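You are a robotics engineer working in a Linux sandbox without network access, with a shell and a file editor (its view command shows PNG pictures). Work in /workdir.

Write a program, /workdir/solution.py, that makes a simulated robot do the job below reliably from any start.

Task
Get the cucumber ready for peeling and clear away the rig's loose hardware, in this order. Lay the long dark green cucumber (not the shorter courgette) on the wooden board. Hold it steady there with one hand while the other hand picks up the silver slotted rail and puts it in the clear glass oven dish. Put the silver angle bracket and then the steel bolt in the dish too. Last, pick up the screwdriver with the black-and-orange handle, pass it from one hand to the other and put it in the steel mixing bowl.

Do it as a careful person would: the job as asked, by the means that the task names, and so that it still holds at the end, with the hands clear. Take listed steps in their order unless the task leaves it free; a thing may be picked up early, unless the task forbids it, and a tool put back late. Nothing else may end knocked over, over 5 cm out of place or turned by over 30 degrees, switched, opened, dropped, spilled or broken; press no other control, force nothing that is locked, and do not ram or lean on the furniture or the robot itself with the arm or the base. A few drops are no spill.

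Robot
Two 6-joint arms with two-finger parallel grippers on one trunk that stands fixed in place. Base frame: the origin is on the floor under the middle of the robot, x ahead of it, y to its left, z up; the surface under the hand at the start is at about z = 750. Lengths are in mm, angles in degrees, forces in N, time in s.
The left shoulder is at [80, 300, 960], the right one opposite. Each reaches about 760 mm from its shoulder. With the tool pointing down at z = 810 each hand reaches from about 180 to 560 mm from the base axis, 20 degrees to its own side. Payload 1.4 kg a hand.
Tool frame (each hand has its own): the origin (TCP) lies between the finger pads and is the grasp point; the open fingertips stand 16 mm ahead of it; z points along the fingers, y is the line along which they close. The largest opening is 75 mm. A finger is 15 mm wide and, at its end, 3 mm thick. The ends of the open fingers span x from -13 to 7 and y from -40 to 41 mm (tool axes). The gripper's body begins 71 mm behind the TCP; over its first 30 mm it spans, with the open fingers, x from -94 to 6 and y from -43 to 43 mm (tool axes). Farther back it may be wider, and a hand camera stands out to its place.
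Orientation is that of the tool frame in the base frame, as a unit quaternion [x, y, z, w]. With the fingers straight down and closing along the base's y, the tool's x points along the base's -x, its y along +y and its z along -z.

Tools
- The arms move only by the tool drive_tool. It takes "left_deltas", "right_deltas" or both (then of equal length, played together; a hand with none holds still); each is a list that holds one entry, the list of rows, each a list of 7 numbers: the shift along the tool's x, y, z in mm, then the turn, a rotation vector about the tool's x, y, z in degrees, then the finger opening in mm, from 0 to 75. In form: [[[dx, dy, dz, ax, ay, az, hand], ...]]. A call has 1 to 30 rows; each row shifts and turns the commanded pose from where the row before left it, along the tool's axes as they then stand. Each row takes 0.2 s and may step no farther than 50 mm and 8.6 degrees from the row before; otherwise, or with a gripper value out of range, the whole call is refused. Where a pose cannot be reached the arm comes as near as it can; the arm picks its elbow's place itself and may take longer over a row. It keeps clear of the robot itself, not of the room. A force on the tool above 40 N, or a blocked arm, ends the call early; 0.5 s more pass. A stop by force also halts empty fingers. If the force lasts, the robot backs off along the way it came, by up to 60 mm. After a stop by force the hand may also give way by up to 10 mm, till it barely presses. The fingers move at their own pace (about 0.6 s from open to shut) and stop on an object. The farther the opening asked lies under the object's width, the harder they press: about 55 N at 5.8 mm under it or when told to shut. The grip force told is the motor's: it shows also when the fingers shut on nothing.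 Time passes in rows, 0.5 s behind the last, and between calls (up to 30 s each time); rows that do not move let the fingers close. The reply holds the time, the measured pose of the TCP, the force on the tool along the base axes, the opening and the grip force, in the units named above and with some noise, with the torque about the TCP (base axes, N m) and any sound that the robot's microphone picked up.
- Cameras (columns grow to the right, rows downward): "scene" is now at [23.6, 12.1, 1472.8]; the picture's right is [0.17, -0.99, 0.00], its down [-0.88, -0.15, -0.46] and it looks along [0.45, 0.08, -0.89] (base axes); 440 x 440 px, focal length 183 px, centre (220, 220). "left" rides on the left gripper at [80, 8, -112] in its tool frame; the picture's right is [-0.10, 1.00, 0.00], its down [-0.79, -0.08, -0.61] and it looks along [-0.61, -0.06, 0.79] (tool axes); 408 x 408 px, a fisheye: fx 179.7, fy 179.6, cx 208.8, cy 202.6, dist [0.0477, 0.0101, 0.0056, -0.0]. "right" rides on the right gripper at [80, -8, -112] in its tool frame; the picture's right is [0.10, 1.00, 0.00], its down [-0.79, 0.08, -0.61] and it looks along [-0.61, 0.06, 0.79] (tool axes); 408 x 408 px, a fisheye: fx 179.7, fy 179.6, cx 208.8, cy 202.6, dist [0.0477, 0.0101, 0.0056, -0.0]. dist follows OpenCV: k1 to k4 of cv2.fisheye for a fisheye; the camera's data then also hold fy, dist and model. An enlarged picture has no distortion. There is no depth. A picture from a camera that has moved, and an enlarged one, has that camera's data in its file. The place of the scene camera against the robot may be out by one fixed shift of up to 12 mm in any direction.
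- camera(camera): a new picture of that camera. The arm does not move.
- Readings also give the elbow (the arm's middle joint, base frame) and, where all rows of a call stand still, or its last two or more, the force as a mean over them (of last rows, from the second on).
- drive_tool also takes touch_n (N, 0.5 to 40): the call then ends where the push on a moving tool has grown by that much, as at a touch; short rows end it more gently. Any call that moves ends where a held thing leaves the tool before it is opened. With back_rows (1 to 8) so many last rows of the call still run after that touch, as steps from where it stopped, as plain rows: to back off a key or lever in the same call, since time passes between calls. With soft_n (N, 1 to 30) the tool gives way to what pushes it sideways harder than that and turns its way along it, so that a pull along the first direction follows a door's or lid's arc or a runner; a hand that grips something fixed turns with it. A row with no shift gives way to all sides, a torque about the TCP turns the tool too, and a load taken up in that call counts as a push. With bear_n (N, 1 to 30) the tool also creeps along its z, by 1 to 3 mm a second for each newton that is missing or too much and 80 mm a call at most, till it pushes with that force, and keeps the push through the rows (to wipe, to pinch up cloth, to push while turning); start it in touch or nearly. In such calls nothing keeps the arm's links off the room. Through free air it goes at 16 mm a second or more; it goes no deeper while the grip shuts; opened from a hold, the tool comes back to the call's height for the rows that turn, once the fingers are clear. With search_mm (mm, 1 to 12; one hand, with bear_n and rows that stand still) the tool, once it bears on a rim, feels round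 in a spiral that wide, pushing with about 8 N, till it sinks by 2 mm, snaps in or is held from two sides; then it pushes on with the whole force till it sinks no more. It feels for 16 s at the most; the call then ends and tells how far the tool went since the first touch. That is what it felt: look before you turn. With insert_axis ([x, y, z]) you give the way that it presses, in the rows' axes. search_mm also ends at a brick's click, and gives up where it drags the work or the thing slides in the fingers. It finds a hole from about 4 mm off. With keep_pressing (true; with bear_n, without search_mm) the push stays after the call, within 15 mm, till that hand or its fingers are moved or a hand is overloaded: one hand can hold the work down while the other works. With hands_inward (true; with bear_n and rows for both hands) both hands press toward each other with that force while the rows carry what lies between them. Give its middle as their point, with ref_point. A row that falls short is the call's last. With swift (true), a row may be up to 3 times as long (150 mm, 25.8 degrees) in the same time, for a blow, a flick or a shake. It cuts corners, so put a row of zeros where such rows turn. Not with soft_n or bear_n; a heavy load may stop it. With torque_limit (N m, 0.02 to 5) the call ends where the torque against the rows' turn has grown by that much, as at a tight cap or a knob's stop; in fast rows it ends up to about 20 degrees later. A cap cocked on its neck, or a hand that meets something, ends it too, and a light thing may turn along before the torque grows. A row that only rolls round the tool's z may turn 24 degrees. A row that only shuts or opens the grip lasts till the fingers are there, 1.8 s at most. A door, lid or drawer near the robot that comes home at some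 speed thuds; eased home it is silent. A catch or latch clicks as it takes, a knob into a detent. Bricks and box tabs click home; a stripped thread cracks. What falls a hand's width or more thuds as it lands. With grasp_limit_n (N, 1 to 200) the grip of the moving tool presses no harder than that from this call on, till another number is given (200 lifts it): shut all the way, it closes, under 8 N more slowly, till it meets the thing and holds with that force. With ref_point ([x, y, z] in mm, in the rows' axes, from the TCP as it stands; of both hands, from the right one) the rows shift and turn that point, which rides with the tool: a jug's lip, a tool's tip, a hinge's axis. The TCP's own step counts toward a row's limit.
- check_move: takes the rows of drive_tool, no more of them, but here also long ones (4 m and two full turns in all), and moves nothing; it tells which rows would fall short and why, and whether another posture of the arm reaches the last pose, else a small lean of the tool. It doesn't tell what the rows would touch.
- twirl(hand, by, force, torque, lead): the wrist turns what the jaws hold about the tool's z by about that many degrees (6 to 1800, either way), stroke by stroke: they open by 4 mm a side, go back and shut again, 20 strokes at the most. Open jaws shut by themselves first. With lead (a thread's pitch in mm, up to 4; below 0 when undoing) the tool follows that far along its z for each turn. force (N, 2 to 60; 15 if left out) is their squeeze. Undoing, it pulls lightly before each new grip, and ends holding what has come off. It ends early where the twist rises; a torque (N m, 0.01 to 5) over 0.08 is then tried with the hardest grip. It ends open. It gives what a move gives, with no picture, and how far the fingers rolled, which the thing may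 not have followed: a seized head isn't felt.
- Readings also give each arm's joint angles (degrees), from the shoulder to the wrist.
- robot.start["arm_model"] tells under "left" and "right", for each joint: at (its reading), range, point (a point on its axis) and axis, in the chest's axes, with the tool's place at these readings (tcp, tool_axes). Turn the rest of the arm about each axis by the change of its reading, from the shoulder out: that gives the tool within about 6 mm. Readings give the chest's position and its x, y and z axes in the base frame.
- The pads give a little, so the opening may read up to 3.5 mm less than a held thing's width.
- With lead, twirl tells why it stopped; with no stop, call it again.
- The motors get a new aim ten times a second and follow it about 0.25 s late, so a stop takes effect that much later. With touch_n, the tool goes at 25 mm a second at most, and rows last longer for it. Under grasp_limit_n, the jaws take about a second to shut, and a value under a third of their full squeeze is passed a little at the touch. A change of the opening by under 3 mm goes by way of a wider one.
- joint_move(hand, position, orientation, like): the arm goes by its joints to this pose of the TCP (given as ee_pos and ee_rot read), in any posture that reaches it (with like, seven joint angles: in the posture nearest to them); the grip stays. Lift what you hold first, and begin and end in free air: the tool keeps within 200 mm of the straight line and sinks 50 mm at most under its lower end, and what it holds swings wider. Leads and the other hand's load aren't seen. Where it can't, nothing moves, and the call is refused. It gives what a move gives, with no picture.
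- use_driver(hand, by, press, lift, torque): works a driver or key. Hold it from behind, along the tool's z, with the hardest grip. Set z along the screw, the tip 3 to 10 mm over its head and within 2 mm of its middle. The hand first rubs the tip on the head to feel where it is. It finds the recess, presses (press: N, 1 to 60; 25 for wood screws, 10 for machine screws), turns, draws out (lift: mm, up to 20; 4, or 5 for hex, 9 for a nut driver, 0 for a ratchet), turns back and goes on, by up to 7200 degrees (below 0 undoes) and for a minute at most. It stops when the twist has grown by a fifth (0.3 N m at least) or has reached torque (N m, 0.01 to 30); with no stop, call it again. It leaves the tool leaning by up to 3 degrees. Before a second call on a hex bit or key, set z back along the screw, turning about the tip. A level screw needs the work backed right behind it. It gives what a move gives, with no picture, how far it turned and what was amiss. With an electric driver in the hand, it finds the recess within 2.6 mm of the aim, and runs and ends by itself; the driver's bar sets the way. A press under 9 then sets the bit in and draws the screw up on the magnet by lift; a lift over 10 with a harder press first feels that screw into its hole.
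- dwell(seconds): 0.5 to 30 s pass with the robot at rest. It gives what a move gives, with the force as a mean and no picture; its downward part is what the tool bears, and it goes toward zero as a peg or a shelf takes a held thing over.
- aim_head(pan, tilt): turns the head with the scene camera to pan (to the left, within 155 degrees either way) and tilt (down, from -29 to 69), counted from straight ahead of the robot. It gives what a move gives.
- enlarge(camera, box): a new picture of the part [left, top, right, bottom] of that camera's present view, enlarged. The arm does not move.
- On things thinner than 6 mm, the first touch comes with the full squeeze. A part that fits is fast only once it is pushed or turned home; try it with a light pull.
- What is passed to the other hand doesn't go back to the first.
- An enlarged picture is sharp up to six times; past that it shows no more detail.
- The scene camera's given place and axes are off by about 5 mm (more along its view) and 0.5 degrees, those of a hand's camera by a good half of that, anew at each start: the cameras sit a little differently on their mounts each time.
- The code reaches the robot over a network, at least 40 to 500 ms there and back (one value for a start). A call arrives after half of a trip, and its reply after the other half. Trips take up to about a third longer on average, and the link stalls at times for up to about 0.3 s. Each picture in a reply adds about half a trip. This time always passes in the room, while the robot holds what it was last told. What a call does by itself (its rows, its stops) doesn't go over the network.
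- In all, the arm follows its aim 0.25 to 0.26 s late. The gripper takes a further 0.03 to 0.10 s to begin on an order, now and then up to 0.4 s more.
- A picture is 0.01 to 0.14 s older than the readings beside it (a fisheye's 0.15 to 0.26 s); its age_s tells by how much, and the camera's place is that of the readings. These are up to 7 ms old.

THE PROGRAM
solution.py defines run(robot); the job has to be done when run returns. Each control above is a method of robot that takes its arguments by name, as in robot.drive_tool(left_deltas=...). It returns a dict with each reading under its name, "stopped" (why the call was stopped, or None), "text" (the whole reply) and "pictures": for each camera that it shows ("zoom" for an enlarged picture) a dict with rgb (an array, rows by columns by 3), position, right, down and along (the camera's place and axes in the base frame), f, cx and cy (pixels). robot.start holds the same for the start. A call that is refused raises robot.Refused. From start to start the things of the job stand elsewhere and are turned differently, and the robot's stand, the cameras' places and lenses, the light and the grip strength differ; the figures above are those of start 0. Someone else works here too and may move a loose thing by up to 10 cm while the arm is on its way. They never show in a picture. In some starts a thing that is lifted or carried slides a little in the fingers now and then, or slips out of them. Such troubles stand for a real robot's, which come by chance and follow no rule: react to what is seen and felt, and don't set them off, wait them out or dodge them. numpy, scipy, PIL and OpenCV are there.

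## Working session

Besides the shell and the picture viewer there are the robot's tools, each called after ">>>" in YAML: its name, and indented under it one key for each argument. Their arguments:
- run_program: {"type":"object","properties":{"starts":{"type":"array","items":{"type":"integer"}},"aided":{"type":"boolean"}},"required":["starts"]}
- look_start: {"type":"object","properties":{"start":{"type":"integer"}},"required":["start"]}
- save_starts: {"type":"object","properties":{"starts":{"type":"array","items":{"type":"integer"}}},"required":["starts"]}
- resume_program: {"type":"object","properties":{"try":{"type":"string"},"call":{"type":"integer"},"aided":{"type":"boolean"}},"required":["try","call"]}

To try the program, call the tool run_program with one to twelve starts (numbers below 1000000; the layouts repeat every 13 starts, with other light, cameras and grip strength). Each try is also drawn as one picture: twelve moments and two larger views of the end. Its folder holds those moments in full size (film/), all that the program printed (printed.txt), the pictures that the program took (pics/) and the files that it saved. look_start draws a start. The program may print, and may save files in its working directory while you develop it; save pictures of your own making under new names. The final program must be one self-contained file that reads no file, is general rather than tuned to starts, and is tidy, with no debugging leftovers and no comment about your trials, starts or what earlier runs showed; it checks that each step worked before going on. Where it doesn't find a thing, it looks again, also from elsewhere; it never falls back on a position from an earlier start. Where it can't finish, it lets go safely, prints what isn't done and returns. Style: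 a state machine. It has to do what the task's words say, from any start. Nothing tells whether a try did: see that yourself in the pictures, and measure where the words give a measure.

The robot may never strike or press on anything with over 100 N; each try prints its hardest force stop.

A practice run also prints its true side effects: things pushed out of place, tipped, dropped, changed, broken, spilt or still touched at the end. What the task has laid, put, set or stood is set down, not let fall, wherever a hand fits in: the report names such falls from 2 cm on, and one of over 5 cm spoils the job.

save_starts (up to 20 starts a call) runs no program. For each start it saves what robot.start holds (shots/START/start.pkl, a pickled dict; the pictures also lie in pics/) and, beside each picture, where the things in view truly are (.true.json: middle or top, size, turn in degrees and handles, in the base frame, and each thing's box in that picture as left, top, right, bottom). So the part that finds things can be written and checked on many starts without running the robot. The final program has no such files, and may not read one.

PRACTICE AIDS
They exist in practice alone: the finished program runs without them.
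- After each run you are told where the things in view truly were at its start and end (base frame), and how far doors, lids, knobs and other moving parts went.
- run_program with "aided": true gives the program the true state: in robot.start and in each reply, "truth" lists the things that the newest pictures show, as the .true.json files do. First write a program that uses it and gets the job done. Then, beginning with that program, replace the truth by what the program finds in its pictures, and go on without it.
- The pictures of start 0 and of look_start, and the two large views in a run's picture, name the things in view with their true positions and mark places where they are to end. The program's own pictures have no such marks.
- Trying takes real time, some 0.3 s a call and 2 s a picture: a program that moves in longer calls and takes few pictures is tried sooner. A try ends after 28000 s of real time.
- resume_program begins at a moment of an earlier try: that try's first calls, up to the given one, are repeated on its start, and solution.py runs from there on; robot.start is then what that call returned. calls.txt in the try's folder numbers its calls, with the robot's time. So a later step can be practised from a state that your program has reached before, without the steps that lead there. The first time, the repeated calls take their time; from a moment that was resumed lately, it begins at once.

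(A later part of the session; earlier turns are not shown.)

```bash
cd /workdir; cat dev/p4_robot.py; cat dev/p2_shapes.py
```

```text
# ---------------------------------------------------------------- the robot's head and arms

class Trouble(Exception):
    """A step did not go as meant."""


class Head:
    """The scene camera, set right by the lines on the table."""

    TILES = [np.array([x, y, TABLE]) for x in (330, 650) for y in (-320, 0, 320)]

    def __init__(self, robot):
        self.robot, self.fix = robot, Pose()
        robot.aim_head(pan=0, tilt=60)
        self.whole = View(robot.camera(camera="scene")["pictures"]["scene"])
        self.phase = None

    def zoom(self, point, half=190):
        size = 2 * int(self.whole.focal[0] * half / self.whole.pose.to_local(point)[2])
        left, top = np.clip(self.whole.project(point) - size / 2, 0, self.whole.size - size).astype(int).tolist()
        reply = self.robot.enlarge(camera="scene", box=[left, top, left + size, top + size])
        return self.corrected(View(reply["pictures"]["zoom"]))

    def corrected(self, view):
        view.pose = self.fix @ view.pose
        return view

    def overview(self):
        """Pictures of the whole table. The first ones also find the camera's tilt and the grid's phase."""
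        views = [self.corrected(View(self.robot.camera(camera="scene")["pictures"]["scene"]))]
        views += [self.zoom(point) for point in self.TILES]
        if self.phase is None:
            found = [grid_marks(view, point, 260) for view, point in zip(views[1:], self.TILES)]
            rays, axis, weight = marks = [np.concatenate(part) for part in zip(*found)]
            pose = views[1].pose
            waves = weight[:, None] * np.exp(2j * np.pi * pose.to_world(rays) / PITCH)
            phase = np.array([np.angle(waves[axis == k, k].sum()) for k in (0, 1)]) * PITCH / 2 / np.pi
            step, _, _ = fit_grid(marks, pose, Pose(), phase, spread_of(30, 2))
            self.phase = phase - step[:2]
            self.fix = pose.nudged(np.r_[0, 0, step[2:]]) @ pose.inverse()
            views = [self.corrected(view) for view in views]
        return views


class Arm:
    """One arm with its hand and camera. All poses are true ones, as far as its pictures tell."""

    STILL = np.zeros((3, 6))
    DRIFT = np.diag(np.r_[np.zeros(6), 0.7, 0.7, 0.7, np.radians([0.1, 0.1, 0.1])] ** 2)

    def __init__(self, robot, name):
        self.robot, self.name, self.side = robot, name, 1 if name == "left" else -1
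        self.model = Kinematics(robot.start["arm_model"][name], robot.start["chest position"])
        self.doubt = np.diag(np.r_[np.radians([0.6, 0.6, 0.6, 4, 4, 4]), 12, 12, 8, np.radians([0.8] * 3)] ** 2)
        self.opening, self.sense = OPEN, np.zeros(6)
        self.load = None        # the Thing that it holds, in the tool frame
        self.read(robot.start)
        self.mount = self.model.as_read(self.joints).inverse() @ View(robot.start["pictures"][name]).pose
        self.mount_known, self.glimpses = False, []
        self.calibrated = False

    def read(self, reply):
        tool = Pose(reply[f"{self.name}_ee_pos"], Rotation.from_quat(reply[f"{self.name}_ee_rot"]).as_matrix())
        self.joints = self.model.refine(np.radians(reply[f"{self.name}_joint angles"])[Kinematics.JOINTS], tool)
        self.width = reply[f"{self.name}_width"]

    @property
    def pose(self):
        return self.model.true(self.joints)

    def held(self):
        return Thing(self.load.shape, self.pose @ self.load.pose)

    def body(self, joints=None):
        """The hand and the links as Things."""
        tool, corners = self.model.skeleton(self.joints if joints is None else joints)
        links = [capsule(start, end, 48) for start, end in itertools.pairwise(corners)]
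        return [Thing(hand_shape(round(self.width)), tool), Thing(Shape("arm", links), Pose())]

    def drive(self, rows, **options):
        rows = [[*map(float, row), float(self.opening)] for row in rows]
        try:
            reply = self.robot.drive_tool(**{f"{self.name}_deltas": [rows]}, **options)
        except self.robot.Refused as refusal:
            raise Trouble(f"a move of the {self.name} arm was refused: {refusal}") from refusal
        self.read(reply)
        return reply["stopped"]

    def open(self, opening=OPEN):
        self.load, self.opening = None, min(opening, OPEN)
        self.drive(self.STILL)

    def shut(self, grip):
        """Close the fingers as this Grip asks. Returns whether they have stopped on the thing."""
        self.opening = 0
        self.drive(self.STILL, grasp_limit_n=grip.squeeze)
        return grip.least < self.width < grip.most

    def check_load(self):
        if self.load and self.width < GRIPS[self.load.shape].least:
            name, self.load = self.load.shape.name, None
            raise Trouble(f"the {name} slipped out of the {self.name} hand")

    def reach(self, joints):
        """How far out from the shoulder the hand's weight hangs; the arm is the softer and stickier for it."""
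        return np.linalg.norm((self.model.as_read(joints).backed(60).p - self.model.points[1])[:2])

    def aim_for(self, joints):
        """The pose to command for these joints: each must be led by its friction, the way it last turned."""
        lead = np.radians([0.15, 0.22 + self.reach(joints) / 1000, 0.33, 0.3, 0.15, 0.2])
        return self.model.as_read(joints + lead * self.sense)

    def move(self, path, pace=32.0):
        """Run smoothly through these joint positions, at up to pace mm a row."""
        path = np.array([self.joints, *path])
        poses = [self.model.as_read(joints) for joints in path]
        steps = np.array([a.step_to(b) for a, b in itertools.pairwise(poses)])
        way = np.cumsum(np.r_[0, np.maximum(np.linalg.norm(steps[:, :3], axis=1),
                                            280 * np.linalg.norm(steps[:, 3:], axis=1))])
        count = int(1.6 * way[-1] / pace) + 1
        marks = way[-1] * (1 - np.cos(np.linspace(0, np.pi, count + 1))) / 2
        stages = np.array([np.interp(marks, way, column) for column in path.T]).T
        rows, aim, turned = [], self.aim_for(self.joints), self.joints
        for joints in stages[1:]:
            moving = abs(joints - turned) > 0.0015
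            self.sense = np.where(moving, np.sign(joints - turned), self.sense)
            turned = np.where(moving, joints, turned)
            last, aim = aim, self.aim_for(joints)
            step = last.inverse() @ aim
            rows.append(np.r_[step.p, np.degrees(rotvec(step.R))])
        rows.append(np.zeros(6))
        for first in range(0, len(rows), 30):
            stopped = self.drive(rows[first:first + 30])
            if stopped:
                self.drive(self.STILL)
            self.check_load()
            if stopped:
                raise Trouble(f"the {self.name} arm was stopped: {stopped}")

    def line(self, start, goal):
        """Joint positions along the straight way between two poses, or None if it is out of reach."""
        step = start.step_to(goal)
        parts = np.linspace(0, 1, 2 + int(np.linalg.norm(step[:3]) / 12))[1:, None] * step
        joints, room = self.model.solve(
            Pose(start.p + parts[:, :3], Rotation.from_rotvec(parts[:, 3:]).as_matrix() @ start.R))
        return joints if room.min() > -1 else None

    def glide(self, goal, pace=16.0):
        path = self.line(self.pose, goal)
        if path is None:
            raise Trouble(f"the {self.name} arm cannot reach where it should go")
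        self.move(path, pace)

    def feel_way(self, goal, stride=11.0):
        """Go straight to the goal in steps so short that the soft joints only nudge what is in the way.

        Returns the distance left where the tool stops following, or 0."""
        start, step = self.pose, self.pose.step_to(goal)
        way, count = unit(step[:3]), 1 + int(np.linalg.norm(step[:3]) / stride)
        for part in np.arange(1, count + 1) / count:
            stage = start.nudged(part * step)
            self.glide(stage, 8)
            lagging = self.pose
            if (stage.p - lagging.p) @ way > 4:
                self.glide(lagging.shifted(max(5, self.reach(self.joints) ** 2 / 45000) * way), 8)
                if (self.pose.p - lagging.p) @ way < 2:
                    return (goal.p - self.pose.p) @ way
        return 0.0

    def settle(self, goal, within=1.5, tries=5):
        """Take out what is left between the tool and the goal."""
        for _ in range(tries):
            miss = self.pose.step_to(goal)
            if np.linalg.norm(miss[:3]) < within and np.linalg.norm(miss[3:]) < 0.025:
                break
            self.glide(goal)

    def look(self, phase):
        """A picture from the hand. The table's lines in it correct the model of the arm."""
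        view = View(self.robot.camera(camera=self.name)["pictures"][self.name])
        self.doubt = self.doubt + self.DRIFT
        pose, step = self.pose, np.zeros(6)
        for scales in ((20, 14, 9, 6, 4, 2.5, 1.5, 1.5), (4, 2.5, 1.5, 1.5)):
            view.pose = pose.nudged(step) @ self.mount
            marks = grid_marks(view, 0.6 * view.pose.p + 0.4 * pose.p, 330)
            step, spread, good = fit_grid(marks, pose, self.mount, phase, spread_of(12, 4), step, scales)
        if min((good & (marks[1] == axis)).sum() for axis in (0, 1)) > 35 and good.mean() > 0.5:
            effect = self.model.sensitivity(self.joints)
            gain = self.doubt @ effect.T @ np.linalg.inv(effect @ self.doubt @ effect.T + spread + spread_of(0.3, 0.08))
            self.model.set_errors(self.model.errors + gain @ step)
            self.doubt, self.calibrated = self.doubt - gain @ effect @ self.doubt, True
        return self.placed(view)

    def zoom(self, point, half=100):
        """An enlarged picture of what lies around a point."""
        aim = self.mount.to_local(self.pose.to_local(point))
        pixel = np.array([204, 204]) + 180 * np.arctan2(np.hypot(*aim[:2]), aim[2]) * unit(aim[:2])
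        left, top = np.clip(pixel - half, 50, 358 - 2 * half).astype(int).tolist()
        reply = self.robot.enlarge(camera=self.name, box=[left, top, left + 2 * half, top + 2 * half])
        return self.placed(View(reply["pictures"]["zoom"]))

    def placed(self, view):
        view.pose = self.pose @ self.mount
        view.hide([self.pose.to_world(cloud) for cloud in jaw_clouds(self.width)])
        return view

    def find_fingertips(self):
        """Learn where the camera sits on the hand from where the open fingertips show.

        Each pixel keeps its brightest value from several places, so that only the fingers stay dark."""
        view = View(self.robot.enlarge(camera=self.name, box=[140, 130, 280, 270])["pictures"]["zoom"])
        view.pose, table = self.mount, table_colour(view.rgb.reshape(-1, 3))
        if table is not None:
            self.glimpses.append(np.minimum(cv2.GaussianBlur(view.rgb[..., 0], (0, 0), 0.8) / table[0], 1))
        if len(self.glimpses) < 3:
            return
        tips = np.array([(6.0, side * (self.width / 2 + 1.4), 15.0) for side in (-1, 1)])
        light, rows = np.max(self.glimpses, axis=0), []
        for tip in tips:
            corner = view.project(tip).astype(int) - 32
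            patch = window(light, corner, (64, 64))
            ground, finger = np.median(patch[:6]), np.percentile(patch[-8:], 8)
            dark = (patch < (ground + finger) / 2).astype(np.uint8)
            _, labels, stats, _ = cv2.connectedComponentsWithStats(dark)
            label = np.bincount(labels[-1], dark[-1]).argmax()
            top = stats[label, cv2.CC_STAT_TOP]
            columns = np.nonzero(labels[top:top + 3] == label)[1]
            if ground < 0.7 or finger > 0.45 or not 6 < top < 56 or np.ptp(columns) > 12:
                return
            ray = unit(view.rays(corner + [columns.mean(), top - 0.5]))
            rows.append(np.eye(3) - np.outer(ray, ray))
        eye = np.linalg.solve(sum(rows) + 0.02 * np.eye(3),
                              sum(row @ tip for row, tip in zip(rows, tips)) + 0.02 * self.mount.p)
        change = np.linalg.norm(eye - self.mount.p)
        if change < 11:
            self.mount, self.mount_known = Pose(eye, self.mount.R), True
            self.doubt[6:9, 6:9] += change ** 2 * np.eye(3)


# ---------------------------------------------------------------- shapes

CORNERS = np.array(list(itertools.product((-1.0, 1.0), repeat=3)))
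BALL = np.array([np.cos(up) * heading(around) + np.sin(up) * UP
                 for up in np.radians([-60, -30, 0, 30, 60]) for around in range(0, 360, 30)] + [UP, -UP])


class Block:
    """A box with edges rounded by a radius; with no width and height it is a capsule."""

    def __init__(self, centre, half, radius=0.0, colour=None, R=None):
        self.pose, self.half, self.radius, self.colour = Pose(centre, R), np.array(half, float), radius, colour
        corners = np.unique(self.pose.to_world(CORNERS * self.half), axis=0)
        self.cloud = (corners[:, None] + radius * BALL).reshape(-1, 3) if radius else corners
        # Upright faces mirror the table, so only the top of a box surely shows its own colour.
        self.face = self.cloud if radius or R is not None else corners[corners[:, 2] > self.pose.p[2]]

    def distance(self, points):
        out = abs(self.pose.to_local(points)) - self.half
        return np.linalg.norm(np.maximum(out, 0), axis=-1) + np.minimum(out.max(-1), 0) - self.radius

    def skin(self, spacing):
        """Points all over the surface, for tests of clearance."""
        steps = [np.linspace(-h, h, int(np.ceil(2 * h / spacing)) + 1) for h in self.half]
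        points = self.pose.to_world(list(itertools.product(*steps)))
        if self.radius:
            points = (points[:, None] + self.radius * BALL[::1 if self.radius > 25 else 5]).reshape(-1, 3)
        return points[self.distance(points) > -0.5]


class Rod:
    """A cut cone around a nearly level line along x; each end is (x, height, radius)."""

    def __init__(self, start, end, colour):
        self.xs, self.heights, self.radii = np.transpose([start, end]).astype(float)
        self.colour = colour
        self.cloud = self.face = np.array([(x, r * np.cos(a), z + r * np.sin(a))
                                           for x, z, r in (start, end) for a in np.radians(range(0, 360, 30))])

    def distance(self, points):
        x = points[..., 0]
        across = np.hypot(points[..., 1], points[..., 2] - np.interp(x, self.xs, self.heights))
        out = np.stack([abs(x - self.xs.mean()) - np.ptp(self.xs) / 2, across - np.interp(x, self.xs, self.radii)])
        return np.linalg.norm(np.maximum(out, 0), axis=0) + np.minimum(out.max(0), 0)

    def skin(self, spacing):
        rings = self.cloud.reshape(2, -1, 3)
        return np.linspace(*rings, 2 + int(np.ptp(self.xs) / spacing / 2)).reshape(-1, 3)


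def rods(stations, colours):
    return [Rod(start, end, colour) for (start, end), colour in zip(itertools.pairwise(stations), colours)]


class Shell:
    """The wall of a round bowl, from its profile of radii and heights."""

    def __init__(self, profile, colour):
        self.profile, self.colour = np.array(profile, float), colour
        rings = [[r * heading(a) + z * UP for a in range(0, 360, 10)] for r, z in self.profile]
        self.cloud, self.face = np.concatenate(rings), np.array(rings[-1])

    def distance(self, points):
        flat = np.stack([np.hypot(points[..., 0], points[..., 1]), points[..., 2]], -1)[..., None, :]
        start, along = self.profile[:-1], np.diff(self.profile, axis=0)
        part = np.clip(((flat - start) * along).sum(-1) / (along ** 2).sum(-1), 0, 1)
        return np.linalg.norm(flat - start - part[..., None] * along, axis=-1).min(-1) - 1

    def height(self, points):
        return np.interp(np.hypot(points[..., 0], points[..., 1]), *self.profile.T, right=0)


def capsule(start, end, radius):
    along = unit(end - start)
    side = unit(np.cross(along, [0.31, 0.57, 0.76]))
    return Block((start + end) / 2, [np.linalg.norm(end - start) / 2, 0, 0], radius,
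                 R=np.c_[along, side, np.cross(along, side)])


class Shape:
    """A thing as it rests: x along its length, z up from what it lies on.

    period is the turn after which it looks the same; balance is its centre of mass."""

    def __init__(self, name, blocks, period=360, balance=(0, 0, 0)):
        self.name, self.blocks, self.period, self.balance = name, blocks, period, np.array(balance, float)
        self.cloud = np.concatenate([block.cloud for block in blocks])
        self.low, self.high = self.cloud.min(0), self.cloud.max(0)
        self.reach = np.linalg.norm(self.cloud[:, :2], axis=1).max()
        self.rise = max((block.cloud[:, 2].max() for block in blocks if block.colour), default=self.high[2])

    def skin(self):
        return np.concatenate([block.skin(12) for block in self.blocks])


class Thing:
    """A shape at a pose."""

    def __init__(self, shape, pose):
        self.shape, self.pose = shape, pose

    def distance(self, points, far=40.0):
        """How far each point is from the thing; what is farther than far counts as far."""
        local = self.pose.to_local(points)
        near = ((local > self.shape.low - far) & (local < self.shape.high + far)).all(-1)
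        result = np.full(near.shape, far, float)
        if near.any():
            result[near] = np.min([block.distance(local[near]) for block in self.shape.blocks], axis=0)
        return np.minimum(result, far)

    def clouds(self):
        return [self.pose.to_world(block.cloud) for block in self.shape.blocks]

    def skin(self):
        return self.pose.to_world(self.shape.skin)


CUCUMBER = Shape("cucumber", rods([(-146, 24, 16), (-120, 24, 22), (50, 24, 23), (114, 20, 17), (142, 16, 8)],
                                  ["green"] * 4), balance=(-7, 0, 24))
RAIL = Shape("rail", [Block((0, 0, 10), (75, 10, 10), 0, "metal")], 180, (0, 0, 10))
BRACKET = Shape("bracket", [Block((0, 0, 2), (40, 20, 2), 0, "metal"),
                            Block((0, -18, 20), (40, 2, 20), 0, "metal")], balance=(0, -8.5, 11.5))
BOLT = Shape("bolt", [Block((3.5, 0, 6), (25.5, 4, 5), 0, "metal"),
                      Block((-25.5, 0, 8.5), (3.5, 6, 8.5), 0, "metal")], balance=(-8, 0, 7))
SCREWDRIVER = Shape("screwdriver", rods([(-100, 18, 10), (-86, 17, 15), (-50, 15, 15.5), (-24, 12.5, 12),
                                         (1, 11, 11)], ["orange", "dark", "dark", "orange"])
                    + rods([(1, 10.5, 2.5), (85, 4, 2.5), (101, 2.5, 2)], ["metal", None]), balance=(-35, 0, 13.5))
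SHAFT = Pose([0, 0, 10.5], turn([0, 1, 0], 4.6))       # the screwdriver's axis: its tip rests on the table
BOARD = Shape("board", [Block((0, 0, 11), (170, 120, 11), 0, "wood")], 180)
BOWL = Shape("bowl", [Shell([(0, 5), (44, 5), (62, 16), (78, 33), (92, 56), (102, 80), (109, 100)], "grey")], 0)
DISH = Shape("dish", [Block((0, 0, 3), (105, 80, 3))]
             + [Block((0, s * 83, 30), (115, 6, 30)) for s in (-1, 1)]
             + [Block((s * 109, 0, 30), (6, 89, 30)) for s in (-1, 1)]
             + [Block((s * 127, 0, 56), (13, 48, 4)) for s in (-1, 1)]
             + [Block((s * 100, t * 74, 30), (0, 0, 20), 10) for s in (-1, 1) for t in (-1, 1)], 180)
GOURD = Shape("gourd", [Block((0, 0, 50), (88, 0, 0), 50, "plant")], 180)
GAUGE = Shape("gauge", [Block((0, 0, 10), (125, 110, 10), 0, "steel"), Block((0, 0, 120), (110, 55, 120)),
                        Block((0, 0, 320), (0, 0, 70), 25)], 180)
# The robot's own front: the plate that carries the arms, and their feet.
TRUNK = Thing(Shape("trunk", [Block((20, 0, 840), (150, 450, 16))]
                    + [Block((60, y, 900), (0, 0, 40), 50) for y in (-300, 300)]), Pose())

# What things are put on or in: the height of its floor, and how far that reaches from the middle.
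FLOORS = {BOARD: (22.0, np.array([170.0, 120.0])), DISH: (6.0, np.array([105.0, 79.0])),
          BOWL: (6.0, np.array([80.0, 80.0]))}


def rounded_rectangle(half_x, half_y, radius, height):
    return np.array([np.array([sx * (half_x - radius), sy * (half_y - radius), height])
                     + radius * heading(90 * k + a)
                     for k, (sx, sy) in enumerate([(1, 1), (-1, 1), (-1, -1), (1, -1)])
                     for a in range(0, 91, 15)])


def dish_outline(margin):
    return np.r_[rounded_rectangle(114 + margin, 88 + margin, 33 + margin, 60),
                 rounded_rectangle(104 + margin, 78 + margin, 30 + margin, 0)]


DISH_RIM, DISH_EDGE, DISH_HALO = rounded_rectangle(112.5, 86.5, 33, 60), dish_outline(2), dish_outline(9)

# Cuts through a finger, from its tip back: tool z, least x, greatest x, thickness.
FINGER = np.array([(16, -5, 6, 2.5), (8, -12, 7, 4), (0, -19, 7, 6), (-12, -29, 7, 10), (-28, -46, 7, 21),
                   (-42, -63, 7, 28), (-50, -90, 7, 29), (-68, -95, 7, 27)], float)
PALM = Block((-45, 0, -72), (50, 44, 14))
WRIST = [Block((-45, 0, -125), (0, 0, 20), 32), Block((-45, 0, -185), (0, 0, 0), 66),
         Block((82, 0, -116), (0, 8, 0), 15), Block((30, 0, -122), (50, 4, 0), 8)]


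def finger_cut(cut, side, opening, across=2):
    z, least, greatest, thick = cut
    return [(x, side * (opening / 2 + y), z) for x in np.linspace(least, greatest, across) for y in (0, thick)]


def jaw_clouds(opening):
    """The fingers and the palm as convex pieces, in the tool frame."""
    return [PALM.cloud] + [np.array(finger_cut(a, side, opening) + finger_cut(b, side, opening))
                           for a, b in zip(FINGER, FINGER[1:]) for side in (-1, 1)]


@functools.lru_cache(maxsize=None)
def hand_skin(opening):
    """Points all over the hand, in the tool frame."""
    depths = np.r_[16:-30:-4, -34:-70:-8]
    cuts = np.array([depths] + [np.interp(-depths, -FINGER[:, 0], FINGER[:, k]) for k in (1, 2, 3)]).T
    fingers = [point for cut in cuts for side in (-1, 1)
               for point in finger_cut(cut, side, opening, 2 + int((cut[2] - cut[1]) / 20))]
    return np.concatenate([fingers, PALM.skin(22)] + [block.skin(40) for block in WRIST])


@functools.lru_cache(maxsize=None)
def hand_shape(opening):
    """The hand as something to keep clear of, in the tool frame."""
    fingers = [Block(((least + 7) / 2, side * (opening + thick) / 2, (front + z) / 2),
                     ((7 - least) / 2, thick / 2, (front - z) / 2))
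               for front, (z, least, _, thick) in zip((16, 0, -12, -28, -42), FINGER[[2, 3, 4, 5, 7]])
               for side in (-1, 1)]
    return Shape("hand", fingers + [PALM] + WRIST)
```

```bash
cd /workdir; cat dev/p3_vision.py; cat dev/z_debug.py; cat dev/build.sh dev/ed.py dev/L
```

```text
# ---------------------------------------------------------------- finding things

def soft(*margins):
    """From -1 (one of the margins is missed) to 1 (all are met)."""
    return np.clip(np.min(margins, axis=0), -1, 1).astype(np.float32)


class Map:
    """Pictures from one place, laid out on the table's plane, with evidence for each colour."""

    def __init__(self, views, centre, half, step=1.0, in_the_way=()):
        points = table_points(centre, half, step)
        self.origin, self.step, self.eye = points[0, 0, :2], step, views[0].pose.p
        image = np.zeros(points.shape, np.float32)
        self.seen = np.zeros(points.shape[:2], bool)
        for view in views:
            colours, inside = view.sample(points)
            image[inside] = colours[inside]
            self.seen |= inside
        self.seen = cv2.erode(self.seen.astype(np.uint8), np.ones((5, 5))) > 0
        self.seen = self.cover(in_the_way, 12)
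        table = table_colour(np.concatenate([view.rgb[::2, ::2].reshape(-1, 3) for view in views]))
        if table is None:
            table, self.seen = np.ones(3, np.float32), np.zeros_like(self.seen)
        self.evidence = self.weigh(cv2.GaussianBlur(image, (0, 0), 0.8), table)

    def weigh(self, image, table):
        """For each kind of surface, how much each pixel looks like it, judged against the table's colour."""
        red, yellow = np.subtract(chroma(image), np.reshape(chroma(table), (2, 1, 1)))
        light = image[..., 1] / table[1]
        greenness = 0.45 * yellow - red
        grey = np.minimum((-0.49 - yellow) / 0.07, (0.07 - greenness) / 0.04)
        bare = soft((yellow + 0.2) / 0.06, (0.12 - abs(red)) / 0.04)
        wood = soft((0.14 - abs(yellow + 0.35)) / 0.05, (0.11 - abs(red + 0.05)) / 0.04, (light - 0.5) / 0.1)
        green = soft((greenness - 0.04) / 0.05, (-0.2 - red) / 0.05)
        dark = soft(grey, (0.72 - light) / 0.1)
        backdrop = cv2.morphologyEx(light, cv2.MORPH_CLOSE, np.ones((35, 35)))
        metal = soft(grey, (light - 0.68) / 0.1)
        teal = soft((-0.38 - red) / 0.05, (-0.7 - yellow) / 0.05)
        return {
            "bare": bare, "metal": metal, "dark": dark, "grey": soft(grey), "teal": teal,
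            "steel": np.maximum(teal, metal),
            "orange": np.maximum(soft((red - 0.09) / 0.05, (-0.12 - yellow) / 0.06), soft((red - 0.18) / 0.05)),
            "ground": np.maximum(wood, soft((yellow + 0.3) / 0.06, (0.2 - abs(red)) / 0.04)),
            "wood": np.maximum(wood, 0) - np.maximum(bare, 0),
            "green": np.maximum(soft(green, -teal, (1.0 - light) / 0.1), np.minimum(dark, 0)),
            "plant": soft(green, (light - 0.6) / 0.1),
            "line": np.clip((0.86 - light / (np.minimum(backdrop, 1.1) + 0.02)) / 0.15, 0, 1).astype(np.float32)}

    def pixels(self, points):
        """Column and row at which points above the table show."""
        stretch = (self.eye[2] - TABLE) / np.maximum(self.eye[2] - points[..., 2:], 20)
        return ((self.eye[:2] + (points[..., :2] - self.eye[:2]) * stretch - self.origin) / self.step)[..., ::-1]

    def place(self, pixel, height):
        flat = self.origin + self.step * np.asarray(pixel)[::-1]
        return self.eye[:2] + (flat - self.eye[:2]) * (self.eye[2] - height) / (self.eye[2] - TABLE)

    def cover(self, things, margin=2):
        """Which pixels are in sight and not taken up by these things."""
        taken = np.zeros(self.seen.shape, np.uint8)
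        for thing in things:
            for cloud in thing.clouds():
                if thing.shape in FLOORS and cloud[:, 2].max() < TABLE + 30:
                    continue        # a floor hides nothing that lies on it
                corners = np.round(self.pixels(cloud)).astype(np.int32)
                cv2.fillConvexPoly(taken, cv2.convexHull(corners), 1)
        return self.seen & (cv2.dilate(taken, np.ones((2 * margin + 1,) * 2)) == 0)

    def shows(self, colour, point):
        corner = np.round(self.pixels(point)).astype(int) - 3
        return window((self.evidence[colour] > 0) & self.seen, corner, (7, 7)).mean() > 0.3

    def over_table(self, place):
        """Whether a place lies within the bounds of the bare table that shows."""
        bare = cv2.erode(((self.evidence["bare"] > 0) & self.seen).astype(np.uint8), np.ones((5, 5)))
        left, top, width, height = cv2.boundingRect(bare)
        column, row = self.pixels(place)
        return left < column < left + width and top < row < top + height

    def blobs(self, colour, free, least, most):
        """The outlines of the patches of a colour with an area (mm2) in this range, largest first."""
        mask = ((self.evidence[colour] > 0) & free).astype(np.uint8)
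        mask = cv2.morphologyEx(mask, cv2.MORPH_CLOSE, np.ones((3, 3)))
        outlines = cv2.findContours(mask, cv2.RETR_EXTERNAL, cv2.CHAIN_APPROX_SIMPLE)[0]
        return sorted((o for o in outlines if least < cv2.contourArea(o) * self.step ** 2 < most),
                      key=cv2.contourArea, reverse=True)


class Matcher:
    """Scores poses of one shape against one map.

    There is a layer of evidence for each coloured block, and a last one for what surrounds it.
    Where the shape is shaded by a hand, its metal may be of any grey."""

    def __init__(self, chart, shape, others=(), shaded=False):
        self.chart, self.shape = chart, shape
        self.free = chart.cover(others)
        self.ground = chart.evidence["ground"] * self.free
        self.blocks = [block for block in shape.blocks if block.colour]
        if shape is DISH:
            self.layers = [chart.evidence["line"] * self.free, -0.5 * chart.evidence["line"] * self.free]
        else:
            colours = ["grey" if shaded and block.colour == "metal" else block.colour for block in self.blocks]
            self.layers = [chart.evidence[colour] * self.free for colour in colours]
            self.layers.append(0.7 * np.maximum(self.layers[0], 0))

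    def stencil(self, pose, shrink=1):
        """A picture of the shape that holds the number of a layer (from 1) in each pixel, and its corner."""
        def outline(cloud):
            return cv2.convexHull((self.chart.pixels(pose.to_world(cloud)) * 16 / shrink).astype(np.int32))

        if self.shape is DISH:
            patches = [(outline(DISH_HALO), 2), (outline(DISH_EDGE), 0)]
        else:
            eye = pose.to_local(self.chart.eye)
            far_first = sorted(enumerate(self.blocks, 1), key=lambda item: -item[1].distance(eye))
            patches = []
            for layer, block in far_first:
                if block.face is not block.cloud:
                    patches.append((outline(block.cloud), len(self.layers)))
                patches.append((outline(block.face), layer))
        corners = np.concatenate([patch[0][:, 0] for patch in patches]) // 16
        low = corners.min(0) - 10
        picture = np.zeros((corners.max(0) - low + 11)[::-1], np.uint8)
        for polygon, layer in patches:
            cv2.fillConvexPoly(picture, polygon - 16 * low, layer, shift=4)
        if self.shape is DISH:
            cv2.polylines(picture, [outline(DISH_RIM) - 16 * low], True, 1, 2 if shrink == 1 else 1, shift=4)
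        return picture, low

    def score(self, pose):
        picture, low = self.stencil(pose)
        return self.chart.step ** 2 * sum(float(window(layer, low, picture.shape)[picture == k].sum())
                                          for k, layer in enumerate(self.layers, 1))

    def tally(self, pose):
        """Areas for each block: the whole, what is in sight, and what shows its colour.

        Two more rows tell the same of a ring around the shape, for the shape's colour and for bare ground."""
        picture, low = self.stencil(pose)
        ring = cv2.dilate(picture, np.ones((19, 19))) > 0
        ring &= (cv2.dilate(picture, np.ones((7, 7))) == 0) & (self.shape is not DISH)
        parts = [picture == k for k in range(1, len(self.layers))] + [ring, ring]
        free = window(self.free, low, picture.shape)
        return self.chart.step ** 2 * np.array([
            (part.sum(), free[part].sum(), (window(layer, low, picture.shape)[part] > 0).sum())
            for part, layer in zip(parts, self.layers + [self.ground])], float)

    def sweep(self, centre, radius, turns, shrink):
        """The best pose on a coarse grid around a centre, for each turn: (score, pose)."""
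        small = [cv2.blur(layer, (shrink, shrink))[::shrink, ::shrink] for layer in self.layers]
        spacing = shrink * self.chart.step
        pad = (np.broadcast_to(radius, 2) / spacing).astype(int)
        top = centre[2] + self.shape.rise
        spacing *= (self.chart.eye[2] - top) / (self.chart.eye[2] - TABLE)
        found = []
        for yaw in turns:
            picture, low = self.stencil(upright(*centre, yaw), shrink)
            total = sum(cv2.matchTemplate(window(layer, low - pad[::-1], np.add(picture.shape, 2 * pad)),
                                          (picture == k).astype(np.float32), cv2.TM_CCORR)
                        for k, layer in enumerate(small, 1))
            x, y = centre[:2] + spacing * (np.array(np.unravel_index(total.argmax(), total.shape)) - pad)
            found.append((float(total.max()), upright(x, y, centre[2], yaw)))
        return found


def window(array, corner, shape):
    """A part of an array, with zeros where it reaches over the edge."""
    part = np.zeros(shape, array.dtype)
    top, left = max(corner[1], 0), max(corner[0], 0)
    inner = array[top:max(corner[1] + shape[0], 0), left:max(corner[0] + shape[1], 0)]
    part[top - corner[1]:, left - corner[0]:][:inner.shape[0], :inner.shape[1]] = inner
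    return part


def climb(score, start, steps, rounds=4):
    """Pattern search for the values with the highest score; the steps halve from round to round."""
    best, values = score(start), np.array(start, float)
    for scale in 0.5 ** np.arange(rounds):
        for _ in range(12):
            before = best
            for step in scale * np.r_[steps, -steps]:
                trial = score(values + step)
                if trial > best:
                    best, values = trial, values + step
            if best == before:
                break
    return best, values


def polish(matchers, pose):
    """The best upright pose near this one, and its score."""
    def at(values):
        return pose @ upright(values[0], values[1], 0, values[2])

    spin = min(4.0, 250 / matchers[0].shape.reach)
    steps = np.diag([3.0, 3.0, spin])[:3 if matchers[0].shape.period else 2]
    best, values = climb(lambda v: sum(m.score(at(v)) for m in matchers), np.zeros(3), steps)
    return best, at(values)


def judge(matchers, pose):
    """How much of a shape at this pose is in sight, and how well that looks like it (both 0 to 1)."""
    tallies = np.array([matcher.tally(pose) for matcher in matchers])
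    in_sight = (tallies[:, :-2, 1].sum(1) / tallies[:, :-2, 0].sum(1)).max()
    _, shown, coloured = tallies.sum(0).T
    *share, alike, ground = coloured / np.maximum(shown, 1)
    match = np.exp(np.average(np.log(np.maximum(share, 0.1)), weights=np.sqrt(shown[:-2]) + 1e-6))
    adrift = max(0.0, 0.45 - ground) if matchers[0].shape in GRIPS and shown[-1] > 100 else 0.0
    return in_sight, match - max(0.0, alike - 0.3) - adrift


# How each shape is searched for: the colour and area (mm2) of the patches that may hold it, how far
# from a patch's middle to look, the steps in degrees and pixels, how well it must match, and how
# much of it must be in sight where it was not seen before.
Search = collections.namedtuple("Search", "colour least most radius turn shrink match sight")
SEARCH = {
    BOARD: Search("wood", 15000, 150000, 90, 6, 6, 0.7, 0.6),
    BOWL: Search(None, 0, 0, 0, 1, 5, 0.8, 0.6),
    DISH: Search(None, 0, 0, 0, 3, 3, 0.6, 0.6),
    GAUGE: Search("teal", 2500, 150000, 120, 15, 6, 0.7, 0.35),
    GOURD: Search("plant", 4000, 60000, 90, 10, 6, 0.7, 0.35),
    CUCUMBER: Search("green", 2500, 30000, 90, 6, 4, 0.7, 0.6),
    SCREWDRIVER: Search("orange", 90, 2500, 110, 8, 2, 0.5, 0.8),
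    RAIL: Search("metal", 700, 16000, 70, 6, 2, 0.72, 0.75),
    BRACKET: Search("metal", 500, 16000, 50, 10, 2, 0.68, 0.6),
    BOLT: Search("metal", 110, 1800, 30, 10, 1, 0.55, 0.8),
}


def full_length(charts, pose):
    """Whether both ends of a cucumber at this pose show: the courgette is too short for that."""
    return all(any(chart.shows("green", pose.to_world([x, 0, 22])) for chart in charts) for x in (-128, 122))


def locate(matchers, ground, centre, radius, known=None, sight=0.3):
    """The pose of a shape, if enough of it shows within the radius of the centre, else None.

    ground gives the height of what a thing would rest on at a place; known is its last pose,
    at which so much of it in sight is enough."""
    shape = matchers[0].shape
    search = SEARCH[shape]
    turns = np.arange(0, shape.period or 1, search.turn)
    leads = []
    for matcher in matchers:
        chart = matcher.chart
        seeds, span = [centre[:2]], np.minimum(radius, np.array(chart.seen.shape) * chart.step / 2)
        if search.colour:
            span = search.radius
            seeds = [chart.place(cv2.minAreaRect(blob)[0], TABLE + shape.rise)
                     for blob in chart.blobs(search.colour, matcher.free, search.least, search.most)]
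            seeds = [seed for seed in seeds if np.linalg.norm(seed - centre[:2]) < radius + span][:8]
        for seed in seeds:
            found = matcher.sweep(np.r_[seed, ground(seed)], span, turns, search.shrink)
            found.sort(key=lambda lead: -lead[0])
            reverse = [lead for lead in found if lead[1].R[:, 0] @ found[0][1].R[:, 0] < 0]
            leads += [found[0][1]] + [lead[1] for lead in reverse[:shape.period == 360]]
    leads.sort(key=lambda lead: -judge(matchers, lead)[1])
    fits = [polish(matchers, lead) for lead in leads[:5]]
    if known:
        score, pose = polish(matchers, known)
        fits.append((1.03 * score, pose))

    def nearby(pose):
        return known is not None and np.linalg.norm(pose.p - known.p) < 130

    def in_place(pose):
        return nearby(pose) and np.linalg.norm(pose.p - known.p) < 40 and abs(pose.R[:, 0] @ known.R[:, 0]) > 0.9

    def merit(fit):
        """The score against the room that the shape takes up in the maps there, whichever way it faces."""
        score, pose = fit
        room = sum(np.count_nonzero(matcher.stencil(pose @ upright(0, 0, 0, yaw))[0])
                   for matcher in matchers for yaw in (0, 180))
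        return nearby(pose), (1.35 if in_place(pose) else 1) * score / room

    for _, pose in sorted(fits, key=merit, reverse=True):
        in_sight, match = judge(matchers, pose)
        enough = sight if in_place(pose) else min(2 * sight, search.sight) if nearby(pose) else search.sight
        if match < search.match or in_sight < enough or np.linalg.norm(pose.p[:2] - centre[:2]) > radius:
            continue
        if nearby(pose) or shape not in GRIPS:
            return pose
        charts = [matcher.chart for matcher in matchers]
        if any(chart.over_table(pose.p) for chart in charts) and (shape is not CUCUMBER or full_length(charts, pose)):
            return pose
    return None


# ======== development logging only
import time as _time, pickle as _pickle, traceback as _tb
from PIL import Image as _Image
np.set_printoptions(precision=1,suppress=True,linewidth=220)
_LOG=open('log.txt','w');_S={'truth':{},'clock':0,'n':0,'maps':0}
def log(*a): print(f"[{_S['n']} {_S['clock']:.0f}s cpu{_time.process_time():.0f}]",*a,file=_LOG,flush=True)
_N={'cucumber':('cucumber',0),'board':('wooden board',0),'rail':('slotted rail',90),'bracket':('angle bracket',90),'bolt':('bolt',0),'screwdriver':('cross screwdriver',0),'bowl':('steel mixing bowl',0),'dish':('oven dish',0),'gourd':('bottle gourd',0),'gauge':('sizing gauge',90)}
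def _truth(r):
    t=r.get('truth')
    if t is None: return
    for x in (t if isinstance(t,list) else t.get('things',[])):
        o=_S['truth'].get(x['name'])
        if o and 'centre' in x and _S.get('held')!=x['name'] and np.linalg.norm(np.subtract(o['centre'],x['centre']))>8: log('   TRUTH moved',x['name'],o['centre'],'->',x['centre'],x.get('yaw'),x.get('tilt'))
        _S['truth'][x['name']]=x
_DROP=False
def _drop(r,k):
    # fault injection for testing the recovery: let go once in mid-carry
    key=[x for x in k if x.endswith('_deltas')][0];arm=_S['job'].arms[key[:-7]];rows=k[key][0]
    if not arm.load or len(rows)<4 or not np.any(np.array(rows)[:,:6]): return None
    rng=_S.setdefault('rng',np.random.default_rng(int(r.start['pictures']['scene']['rgb'].sum())));tag=(arm.name,arm.load.shape.name)
    left=_S.setdefault('drops',{});left[tag]=left.get(tag,int(rng.choice([0,1,1,2,3,99],p=[.15,.2,.2,.1,.05,.3])))-1
    if left[tag]!=-1: return None
    cut=int(len(rows)*rng.uniform(.3,1))+1;r.drive_tool(**{key:[rows[:cut]]});a=r.drive_tool(**{key:[[[0.]*6+[min(75.,arm.width+16)]]*3]})
    log('   TEXT DROP',tag,np.round(a[arm.name+'_ee_pos']));_S['n']+=2
    a=dict(r.drive_tool(**{key:[[[0.]*7]*3]}));a['stopped']='dropped for a test' if a[arm.name+'_width']<.5 else None
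    if not a['stopped'] and cut<len(rows): _S['n']+=1;return r.drive_tool(**{key:[rows[cut:]]})
    return a
class _Robot:
    def __init__(s,r): s.r=r;s.start=r.start;s.Refused=r.Refused;_pickle.dump({a:b for a,b in r.start.items() if a not in('truth','pictures','text')},_DRV);_truth(r.start)
    def __getattr__(s,n):
        def call(**k):
            r=(_DROP and n=='drive_tool' and _drop(s.r,k)) or getattr(s.r,n)(**k);_S['n']+=1;_S['clock']=r.get('clock',_S['clock']);_truth(r)
            if r.get('stopped'): log('   STOP',r['stopped'],r.get('left_force'),r.get('right_force'))
            if n=='drive_tool':
                _S['last']=r
                _pickle.dump(dict(k=k,r={a:b for a,b in r.items() if a not in('truth','pictures','text')},load={a.name:a.load.shape.name for a in _S['job'].arms.values() if a.load}),_DRV);_DRV.flush()
                for line in r['text'].split('\n'):
                    if any(w in line.lower() for w in('sound','short','heard','reach')): log('   TEXT',line[:220])
            return r
        return call
def _d(p):
    z=p.R[:,2];return f'{p.p.round()} lean{np.degrees(np.arccos(np.clip(-z[2],-1,1))):.0f} yaw{bearing(-p.R[:,0]):.0f}'
def _off():
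    j=_S['job'];b=_S['truth'].get('sizing gauge') or _S['truth'].get('bottle gourd')
    if 'off' not in _S and j.head.phase is not None and 'steel mixing bowl' in _S['truth']:
        b=np.array(_S['truth']['steel mixing bowl']['centre'][:2])-[710,200];_S['off']=np.r_[(j.head.phase-np.array([-50.,0])-b+50)%100-50,0]
    return _S.get('off',np.zeros(3))
def _err(t):
    x=_S['truth'].get(_N[t.shape.name][0])
    if not x: return ''
    mid=t.pose.to_world((t.shape.low+t.shape.high)/2);e=(mid-np.array(x['centre'])-_off());p=t.shape.period or 1e-9
    return f"err {(e@t.pose.R).round()} yaw {(bearing(t.pose.R[:,0])-x['yaw']-_N[t.shape.name][1]+p/2)%p-p/2:.0f} tilt {x.get('tilt')}/{np.degrees(np.arccos(np.clip(t.pose.R[2,2],-1,1))):.0f}"
def _wrap(c,n,after=None,before=None):
    f=getattr(c,n) if not isinstance(c,dict) else c[n]
    def g(*a,**k):
        if before: before(*a,**k)
        r=f(*a,**k)
        if after: after(r,*a,**k)
        return r
    if isinstance(c,dict): c[n]=g
    else: setattr(c,n,g)
for _s in State:
    if _s is not State.DONE: _wrap(Job,_s.name.lower(),before=lambda j,n=_s.name:(_S.update(job=j),log('==',n,j.errand.shape.name)))
def _save(ch,things,tag):
    im=np.clip(ch.image*(150/max(np.median(ch.image[ch.seen][:,0]) if ch.seen.any() else 1,1)),0,255).astype(np.uint8);im[~ch.seen]//=2
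    for t in things:
        for c in t.clouds(): cv2.polylines(im,[cv2.convexHull(np.round(ch.pixels(c)).astype(np.int32))],True,(0,255,255),1)
    _Image.fromarray(im[::-1,::-1]).save(f"m{_S['n']:03d}_{tag}.jpg",quality=88)
def _noticed(r,room,shape,charts,*a,**k):
    t=room.things.get(shape);_dump(room,shape,charts,a,k,_S['before'])
    if r or t:
        v,m=judge([Matcher(c,shape,room.obstacles(shape)) for c in charts],t.pose);log('  notice',shape.name,r,t.pose.p.round(),f'{bearing(t.pose.R[:,0]):.0f} v{v:.2f} m{m:.2f}',_err(t))
    else: log('  notice',shape.name,'NONE')
    if not r or charts[0].seen.shape[0]<750 or shape is BOLT: _save(charts[0],room.things.values(),shape.name if charts[0].seen.shape[0]<750 else 'wide')
_wrap(Room,'notice',_noticed,lambda room,*a,**k:_S.update(before={s:Thing(s,t.pose) for s,t in room.things.items()}))
def _moved(r,arm,goal,*a,**k):
    if a==(8,) and np.linalg.norm(goal.p-arm.pose.p)<3: return
    e=goal.step_to(arm.pose);log('  ',arm.name,'glide',goal.p.round(),'err',e[:3],np.degrees(np.linalg.norm(e[3:])).round(1),'F',_S['last'][arm.name+'_force'])
_wrap(Arm,'glide',_moved)
_wrap(Arm,'feel_way',lambda r,arm,g:log('  ',arm.name,'feel',g.p.round(),'left',round(r,1),'err',g.step_to(arm.pose)[:3]))
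def _travelled(r,j,arm,goal):
    log('  ',arm.name,'travel',_d(goal),'err',goal.step_to(arm.pose)[:3],'q',np.degrees(arm.joints).round())
_wrap(Job,'travel',_travelled)
def _gripped(r,arm,*a):
    log('  ',arm.name,'grip',round(arm.opening),'->',arm.width,_S['last'][arm.name+'_grasp_force']);_S.update(held=_N[_S['job'].errand.shape.name][0] if arm.opening==0 or any(a.load for a in _S['job'].arms.values()) else None)
_wrap(Arm,'open',_gripped);_wrap(Arm,'shut',_gripped)
_wrap(Map,'weigh',before=lambda m,im,t:m.__dict__.update(image=im,table=t))
def _dump(room,shape,charts,a,k,before):
    pk=lambda T:{s.name:(t.pose.p,t.pose.R) for s,t in T.items()}
    for c in charts:
        if not hasattr(c,'file'):
            _S['maps']+=1;c.file=f"c{_S['maps']:03d}.npz";np.savez_compressed(c.file,image=np.round(c.image).clip(0,255).astype(np.uint8),seen=c.seen,eye=c.eye,origin=c.origin,table=c.table)
    _pickle.dump(dict(n=_S['n'],shape=shape.name,files=[c.file for c in charts],a=a,k=k,before=pk(before),after=pk(room.things),truth=dict(_S['truth']),off=_off()),_NOT);_NOT.flush()
_NOT=open('notices.pkl','wb');_DRV=open('drives.pkl','wb')
def _pre(arm,ph): _S['pre']=arm.pose
def _looked(r,arm,ph):
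    e=_S['pre'].step_to(arm.pose);log('  ',arm.name,'look',e[:3],np.degrees(e[3:]),('held '+_err(arm.held())) if arm.load else '')
_wrap(Arm,'look',_looked,_pre)
_wrap(Arm,'find_fingertips',lambda r,arm:log('  ',arm.name,'tips',arm.mount_known,arm.mount.p))
def _sl0(j,arm): _S['pre']=arm.load.pose
_wrap(Job,'find_slide',lambda r,j,arm:log('   slide',_S['pre'].step_to(arm.load.pose)*[1,1,1,57,57,57],_err(arm.held())),_sl0)
_wrap(Job,'descend',lambda r,j,arm,t,g:log('   descend',r,_d(g),'at',t.pose.to_local(g.p).round(),_err(t)))
_wrap(Job,'still_there',lambda r,*a:r or log('   still_there False'))
_wrap(Job,'set_down',before=lambda j,arm,g,lay:log('   set_down',_d(g),'low',((g@arm.load.pose).to_world(arm.load.shape.skin)[:,2].min()).round(1)))
_wrap(globals(),'route',lambda r,*a,**k:log('   route',[len(l) for l in r]))
_oi=Trouble.__init__
Trouble.__init__=lambda s,*a:(_oi(s,*a),log('!! TROUBLE',*a))[0]
def run(robot):
    try: Job(_Robot(robot)).run()
    except Exception: log(_tb.format_exc());raise
    log('END')
#!/bin/sh
# build.sh [final|drop]
cd /workdir; cat dev/p[0-9]_*.py > solution.py; [ "$1" = final ] || cat dev/z_debug.py >> solution.py
[ "$1" = drop ] && sed -i 's/^_DROP=False/_DROP=True/' solution.py
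python -c "import ast;ast.parse(open('solution.py').read())"
def sub(f,a,b,n=1):
    f=f if '/' in f else 'dev/'+[x for x in __import__('os').listdir('dev') if x.startswith(f+'_')][0]
    s=open(f).read(); assert s.count(a)>=1,(f,a); assert n==0 or s.count(a)==1,('many',f,a); open(f,'w').write(s.replace(a,b))
def cut(f,a,b,new):
    f=f if '/' in f else 'dev/'+[x for x in __import__('os').listdir('dev') if x.startswith(f+'_')][0]
    s=open(f).read(); i=s.index(a); j=s.index(b,i+1) if b else len(s); open(f,'w').write(s[:i]+new+s[j:])
#!/bin/sh
# L run from to [grep -v pattern]
awk -v a=$2 -v b=$3 '{n=substr($1,2)+0; if (substr($1,1,1)!="[" || (n>=a && n<=b)) print}' runs/$1/log.txt | grep -v "route\|notice \(bowl\|gourd\|gauge\|board\) True${4:+\\|$4}" | sed 's/ [0-9]*s cpu[0-9]*\]/]/; s/  */ /g; s/\. / /g; s/\.\]/]/g; s/\[ /[/g' | cut -c1-150
```

```bash
cd /workdir; ls runs | tail -30; ls runs/015_start46 | head; cat runs/015_start46/printed.txt; cat dev/fake.py; cat dev/t2.py
```

```text
013_start25
013_start26
014_start27
014_start28
014_start29
014_start30
014_start31
014_start32
014_start33
014_start34
014_start35
014_start36
014_start37
014_start38
015_start39
015_start40
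015_start41
015_start42
015_start43
015_start44
015_start45
015_start46
015_start47
015_start48
015_start49
015_start50
016_start39
016_start41
016_start46
016_start48
calls.txt
film
film.png
pics
printed.txt
solution.py
Setback: something is in the way of the bolt.
Setback: something is in the way of the bolt.
Setback: something is in the way of the bolt.
Setback: something is in the way of the bolt.
Setback: something is in the way of the bolt.
Setback: something is in the way of the bolt.
Setback: something is in the way of the bolt.
Setback: something is in the way of the bolt.
Setback: something is in the way of the bolt.
Not done: put the bolt in the dish.
Not done: pass the screwdriver from hand to hand and put it in the bowl.
# kinematic dry run of the whole job: fake.py first last [mode] ; mode 0 = layouts as they are, 1 = one thing moved <=10cm, 2 = all small things re-turned
import sys,json,traceback
from lib import *
cv2.setNumThreads(1);Shell.skin=lambda s,k:s.cloud
def layout(s):
    T={}
    for f in glob.glob(f'shots/{s%13}/pics/*.true.json'):
        t=json.load(open(f))
        for x in (t if isinstance(t,list) else t['things']):
            if 'centre' in x: T[x['name']]=x
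    if 'sizing gauge' not in T: T['sizing gauge']=dict(centre=np.add(T['steel mixing bowl']['centre'],[-360,430,0]),yaw=90)
    W={}
    for n,sh in SH.items():
        if NAMES[n][0] not in T: print('missing',s,n);continue
        t=T[NAMES[n][0]];W[sh]=Thing(sh,upright(*t['centre'][:2],750,t['yaw']+NAMES[n][1]))
    return W
class FakeRobot:
    def __init__(s,k): s.start=pickle.load(open(f'shots/{k%13}/start.pkl','rb'))
Head.__init__=lambda s,r:setattr(s,'phase',None)
LOG=[]
def _move(s,path,pace=0): s.joints=np.array(path[-1])
Arm.move=_move
def _open(s,o=OPEN): s.load=None;s.opening=s.width=min(o,OPEN)
Arm.open=_open
def _shut(s,g): s.opening=0;s.width=g.width if not(g is GRIPS[SCREWDRIVER] and s.name=='left') else 24;return True
Arm.shut=_shut
Arm.look=lambda s,p:None
Job.scene_map=Job.hand_map=lambda *a,**k:None
Job.find_slide=lambda *a,**k:None
Arm.find_fingertips=lambda s:None
Job.screwdriver_in_bowl=lambda *a:True
for _n in ('lies_where_put','still_there'): setattr(Job,_n,lambda *a,**k:True)
Job.inspect=lambda *a,**k:True
def _notice(room,shape,*a,**k):
    if shape not in room.things and shape in room.world: room.things[shape]=room.world[shape]
    return shape in room.things
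Room.notice=_notice
_sd=Job.set_down
def _set(j,arm,goal,lay,*a):
    sh=arm.load.shape;P=goal@arm.load.pose;low=P.to_world(sh.skin)[:,2].min()-j.room.ground(P.p)
    fall=(P.to_world(sh.balance)[2]-sh.balance[2]-j.room.ground(P.p))
    _sd(j,arm,goal,lay,*a);j.room.world[sh]=j.room.things[sh];LOG.append(f'{sh.name[:4]} {low:.0f}/{fall:.0f}')
Job.set_down=_set
_me=meeting
def meeting(*a):
    r=_me(*a)
    if a[0].load and r[1] is not None: LOG.append(f'meet{r[0]:.0f} {r[1].p.round()} hold{a[1].p[0]:.0f} take{r[3].p[0]:.0f}')
    return r
import lib;lib.meeting=meeting
def disturb(W,rng,sh,r=100,spin=25):
    for _ in range(200):
        t=W[sh];d=rng.uniform(0.3,1)*r*heading(rng.uniform(0,360));c=Thing(sh,Pose(t.pose.p+d,turn(UP,rng.uniform(-spin,spin))@t.pose.R))
        if c.pose.p[0]>250 and clearance(c.skin(),[o for k,o in W.items() if k is not sh]+[TRUNK])>3 and all(clearance(o.skin(),[c])>3 for k,o in W.items() if k is not sh) and abs(W[DISH].pose.to_local(c.pose.p)[:2]/[140,90]).max()>(sh is not DISH): W[sh]=c;return
def make(k,mode):
    rng=np.random.default_rng(k);W=layout(k);tag=''
    if mode==1: sh=list(GRIPS)[k//13%5];disturb(W,rng,sh);tag=sh.name
    if mode==2:
        for sh in GRIPS: disturb(W,rng,sh,60,180)
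    if mode==3: sh=[BOARD,DISH,BOWL][k//13%3];disturb(W,rng,sh,100,15);tag=sh.name
    j=Job(FakeRobot(k));j.room.world=W;j.room.things=dict(W)
    for a in j.arms.values():
        a.mount_known=a.calibrated=True;a.model.set_errors(np.r_[np.radians(rng.normal(0,[.4,.4,.4,2.5,2.5,2.5])),rng.normal(0,[7,7,3]),0,0,0])
    return j,tag
def one(a):
    k,mode=a;j,tag=make(k,mode);LOG.clear();t=time.process_time();import io
    with contextlib.redirect_stdout(io.StringIO()) as o:
        try: j.run()
        except Exception: print('CRASH',traceback.format_exc()[-400:])
    lines=list(dict.fromkeys(o.getvalue().split('\n')[:-1]))
    return k,lines==['The job is done.'],f'{k} L{k%13} {tag} {time.process_time()-t:.0f}s '+' '.join(LOG)+' | '+' '.join(l for l in lines if not l.startswith('Not d'))[:200]
if __name__=='__main__':
    import multiprocessing as mp
    a,b,mode=map(int,sys.argv[1:4]);R=mp.Pool(os.cpu_count()).map(one,[(k,mode) for k in range(a,b)],1)
    for k,ok,t in R:
        if not ok or len(sys.argv)>4: print(t)
    print(sum(r[1] for r in R),'of',len(R))
import sys,traceback
sys.argv=sys.argv[:1]+sys.argv[1:]
from fake import *
import lib
oi=Trouble.__init__
def ti(s,*a):
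    oi(s,*a);st=traceback.extract_stack()[:-1];print('   ',a[0],'<-',' < '.join(f'{f.name}:{f.lineno}' for f in st[::-1][:4]))
Trouble.__init__=ti
for a in sys.argv[1:]:
    k,m=map(int,a.split(':'));j,tag=make(k,m);print(a,tag,{s.name:(t.pose.p[:2].round(),round(bearing(t.pose.R[:,0]))) for s,t in j.room.things.items() if s.name==tag});lib.SETBACKS=globals()['SETBACKS']=2
    j.run()
```

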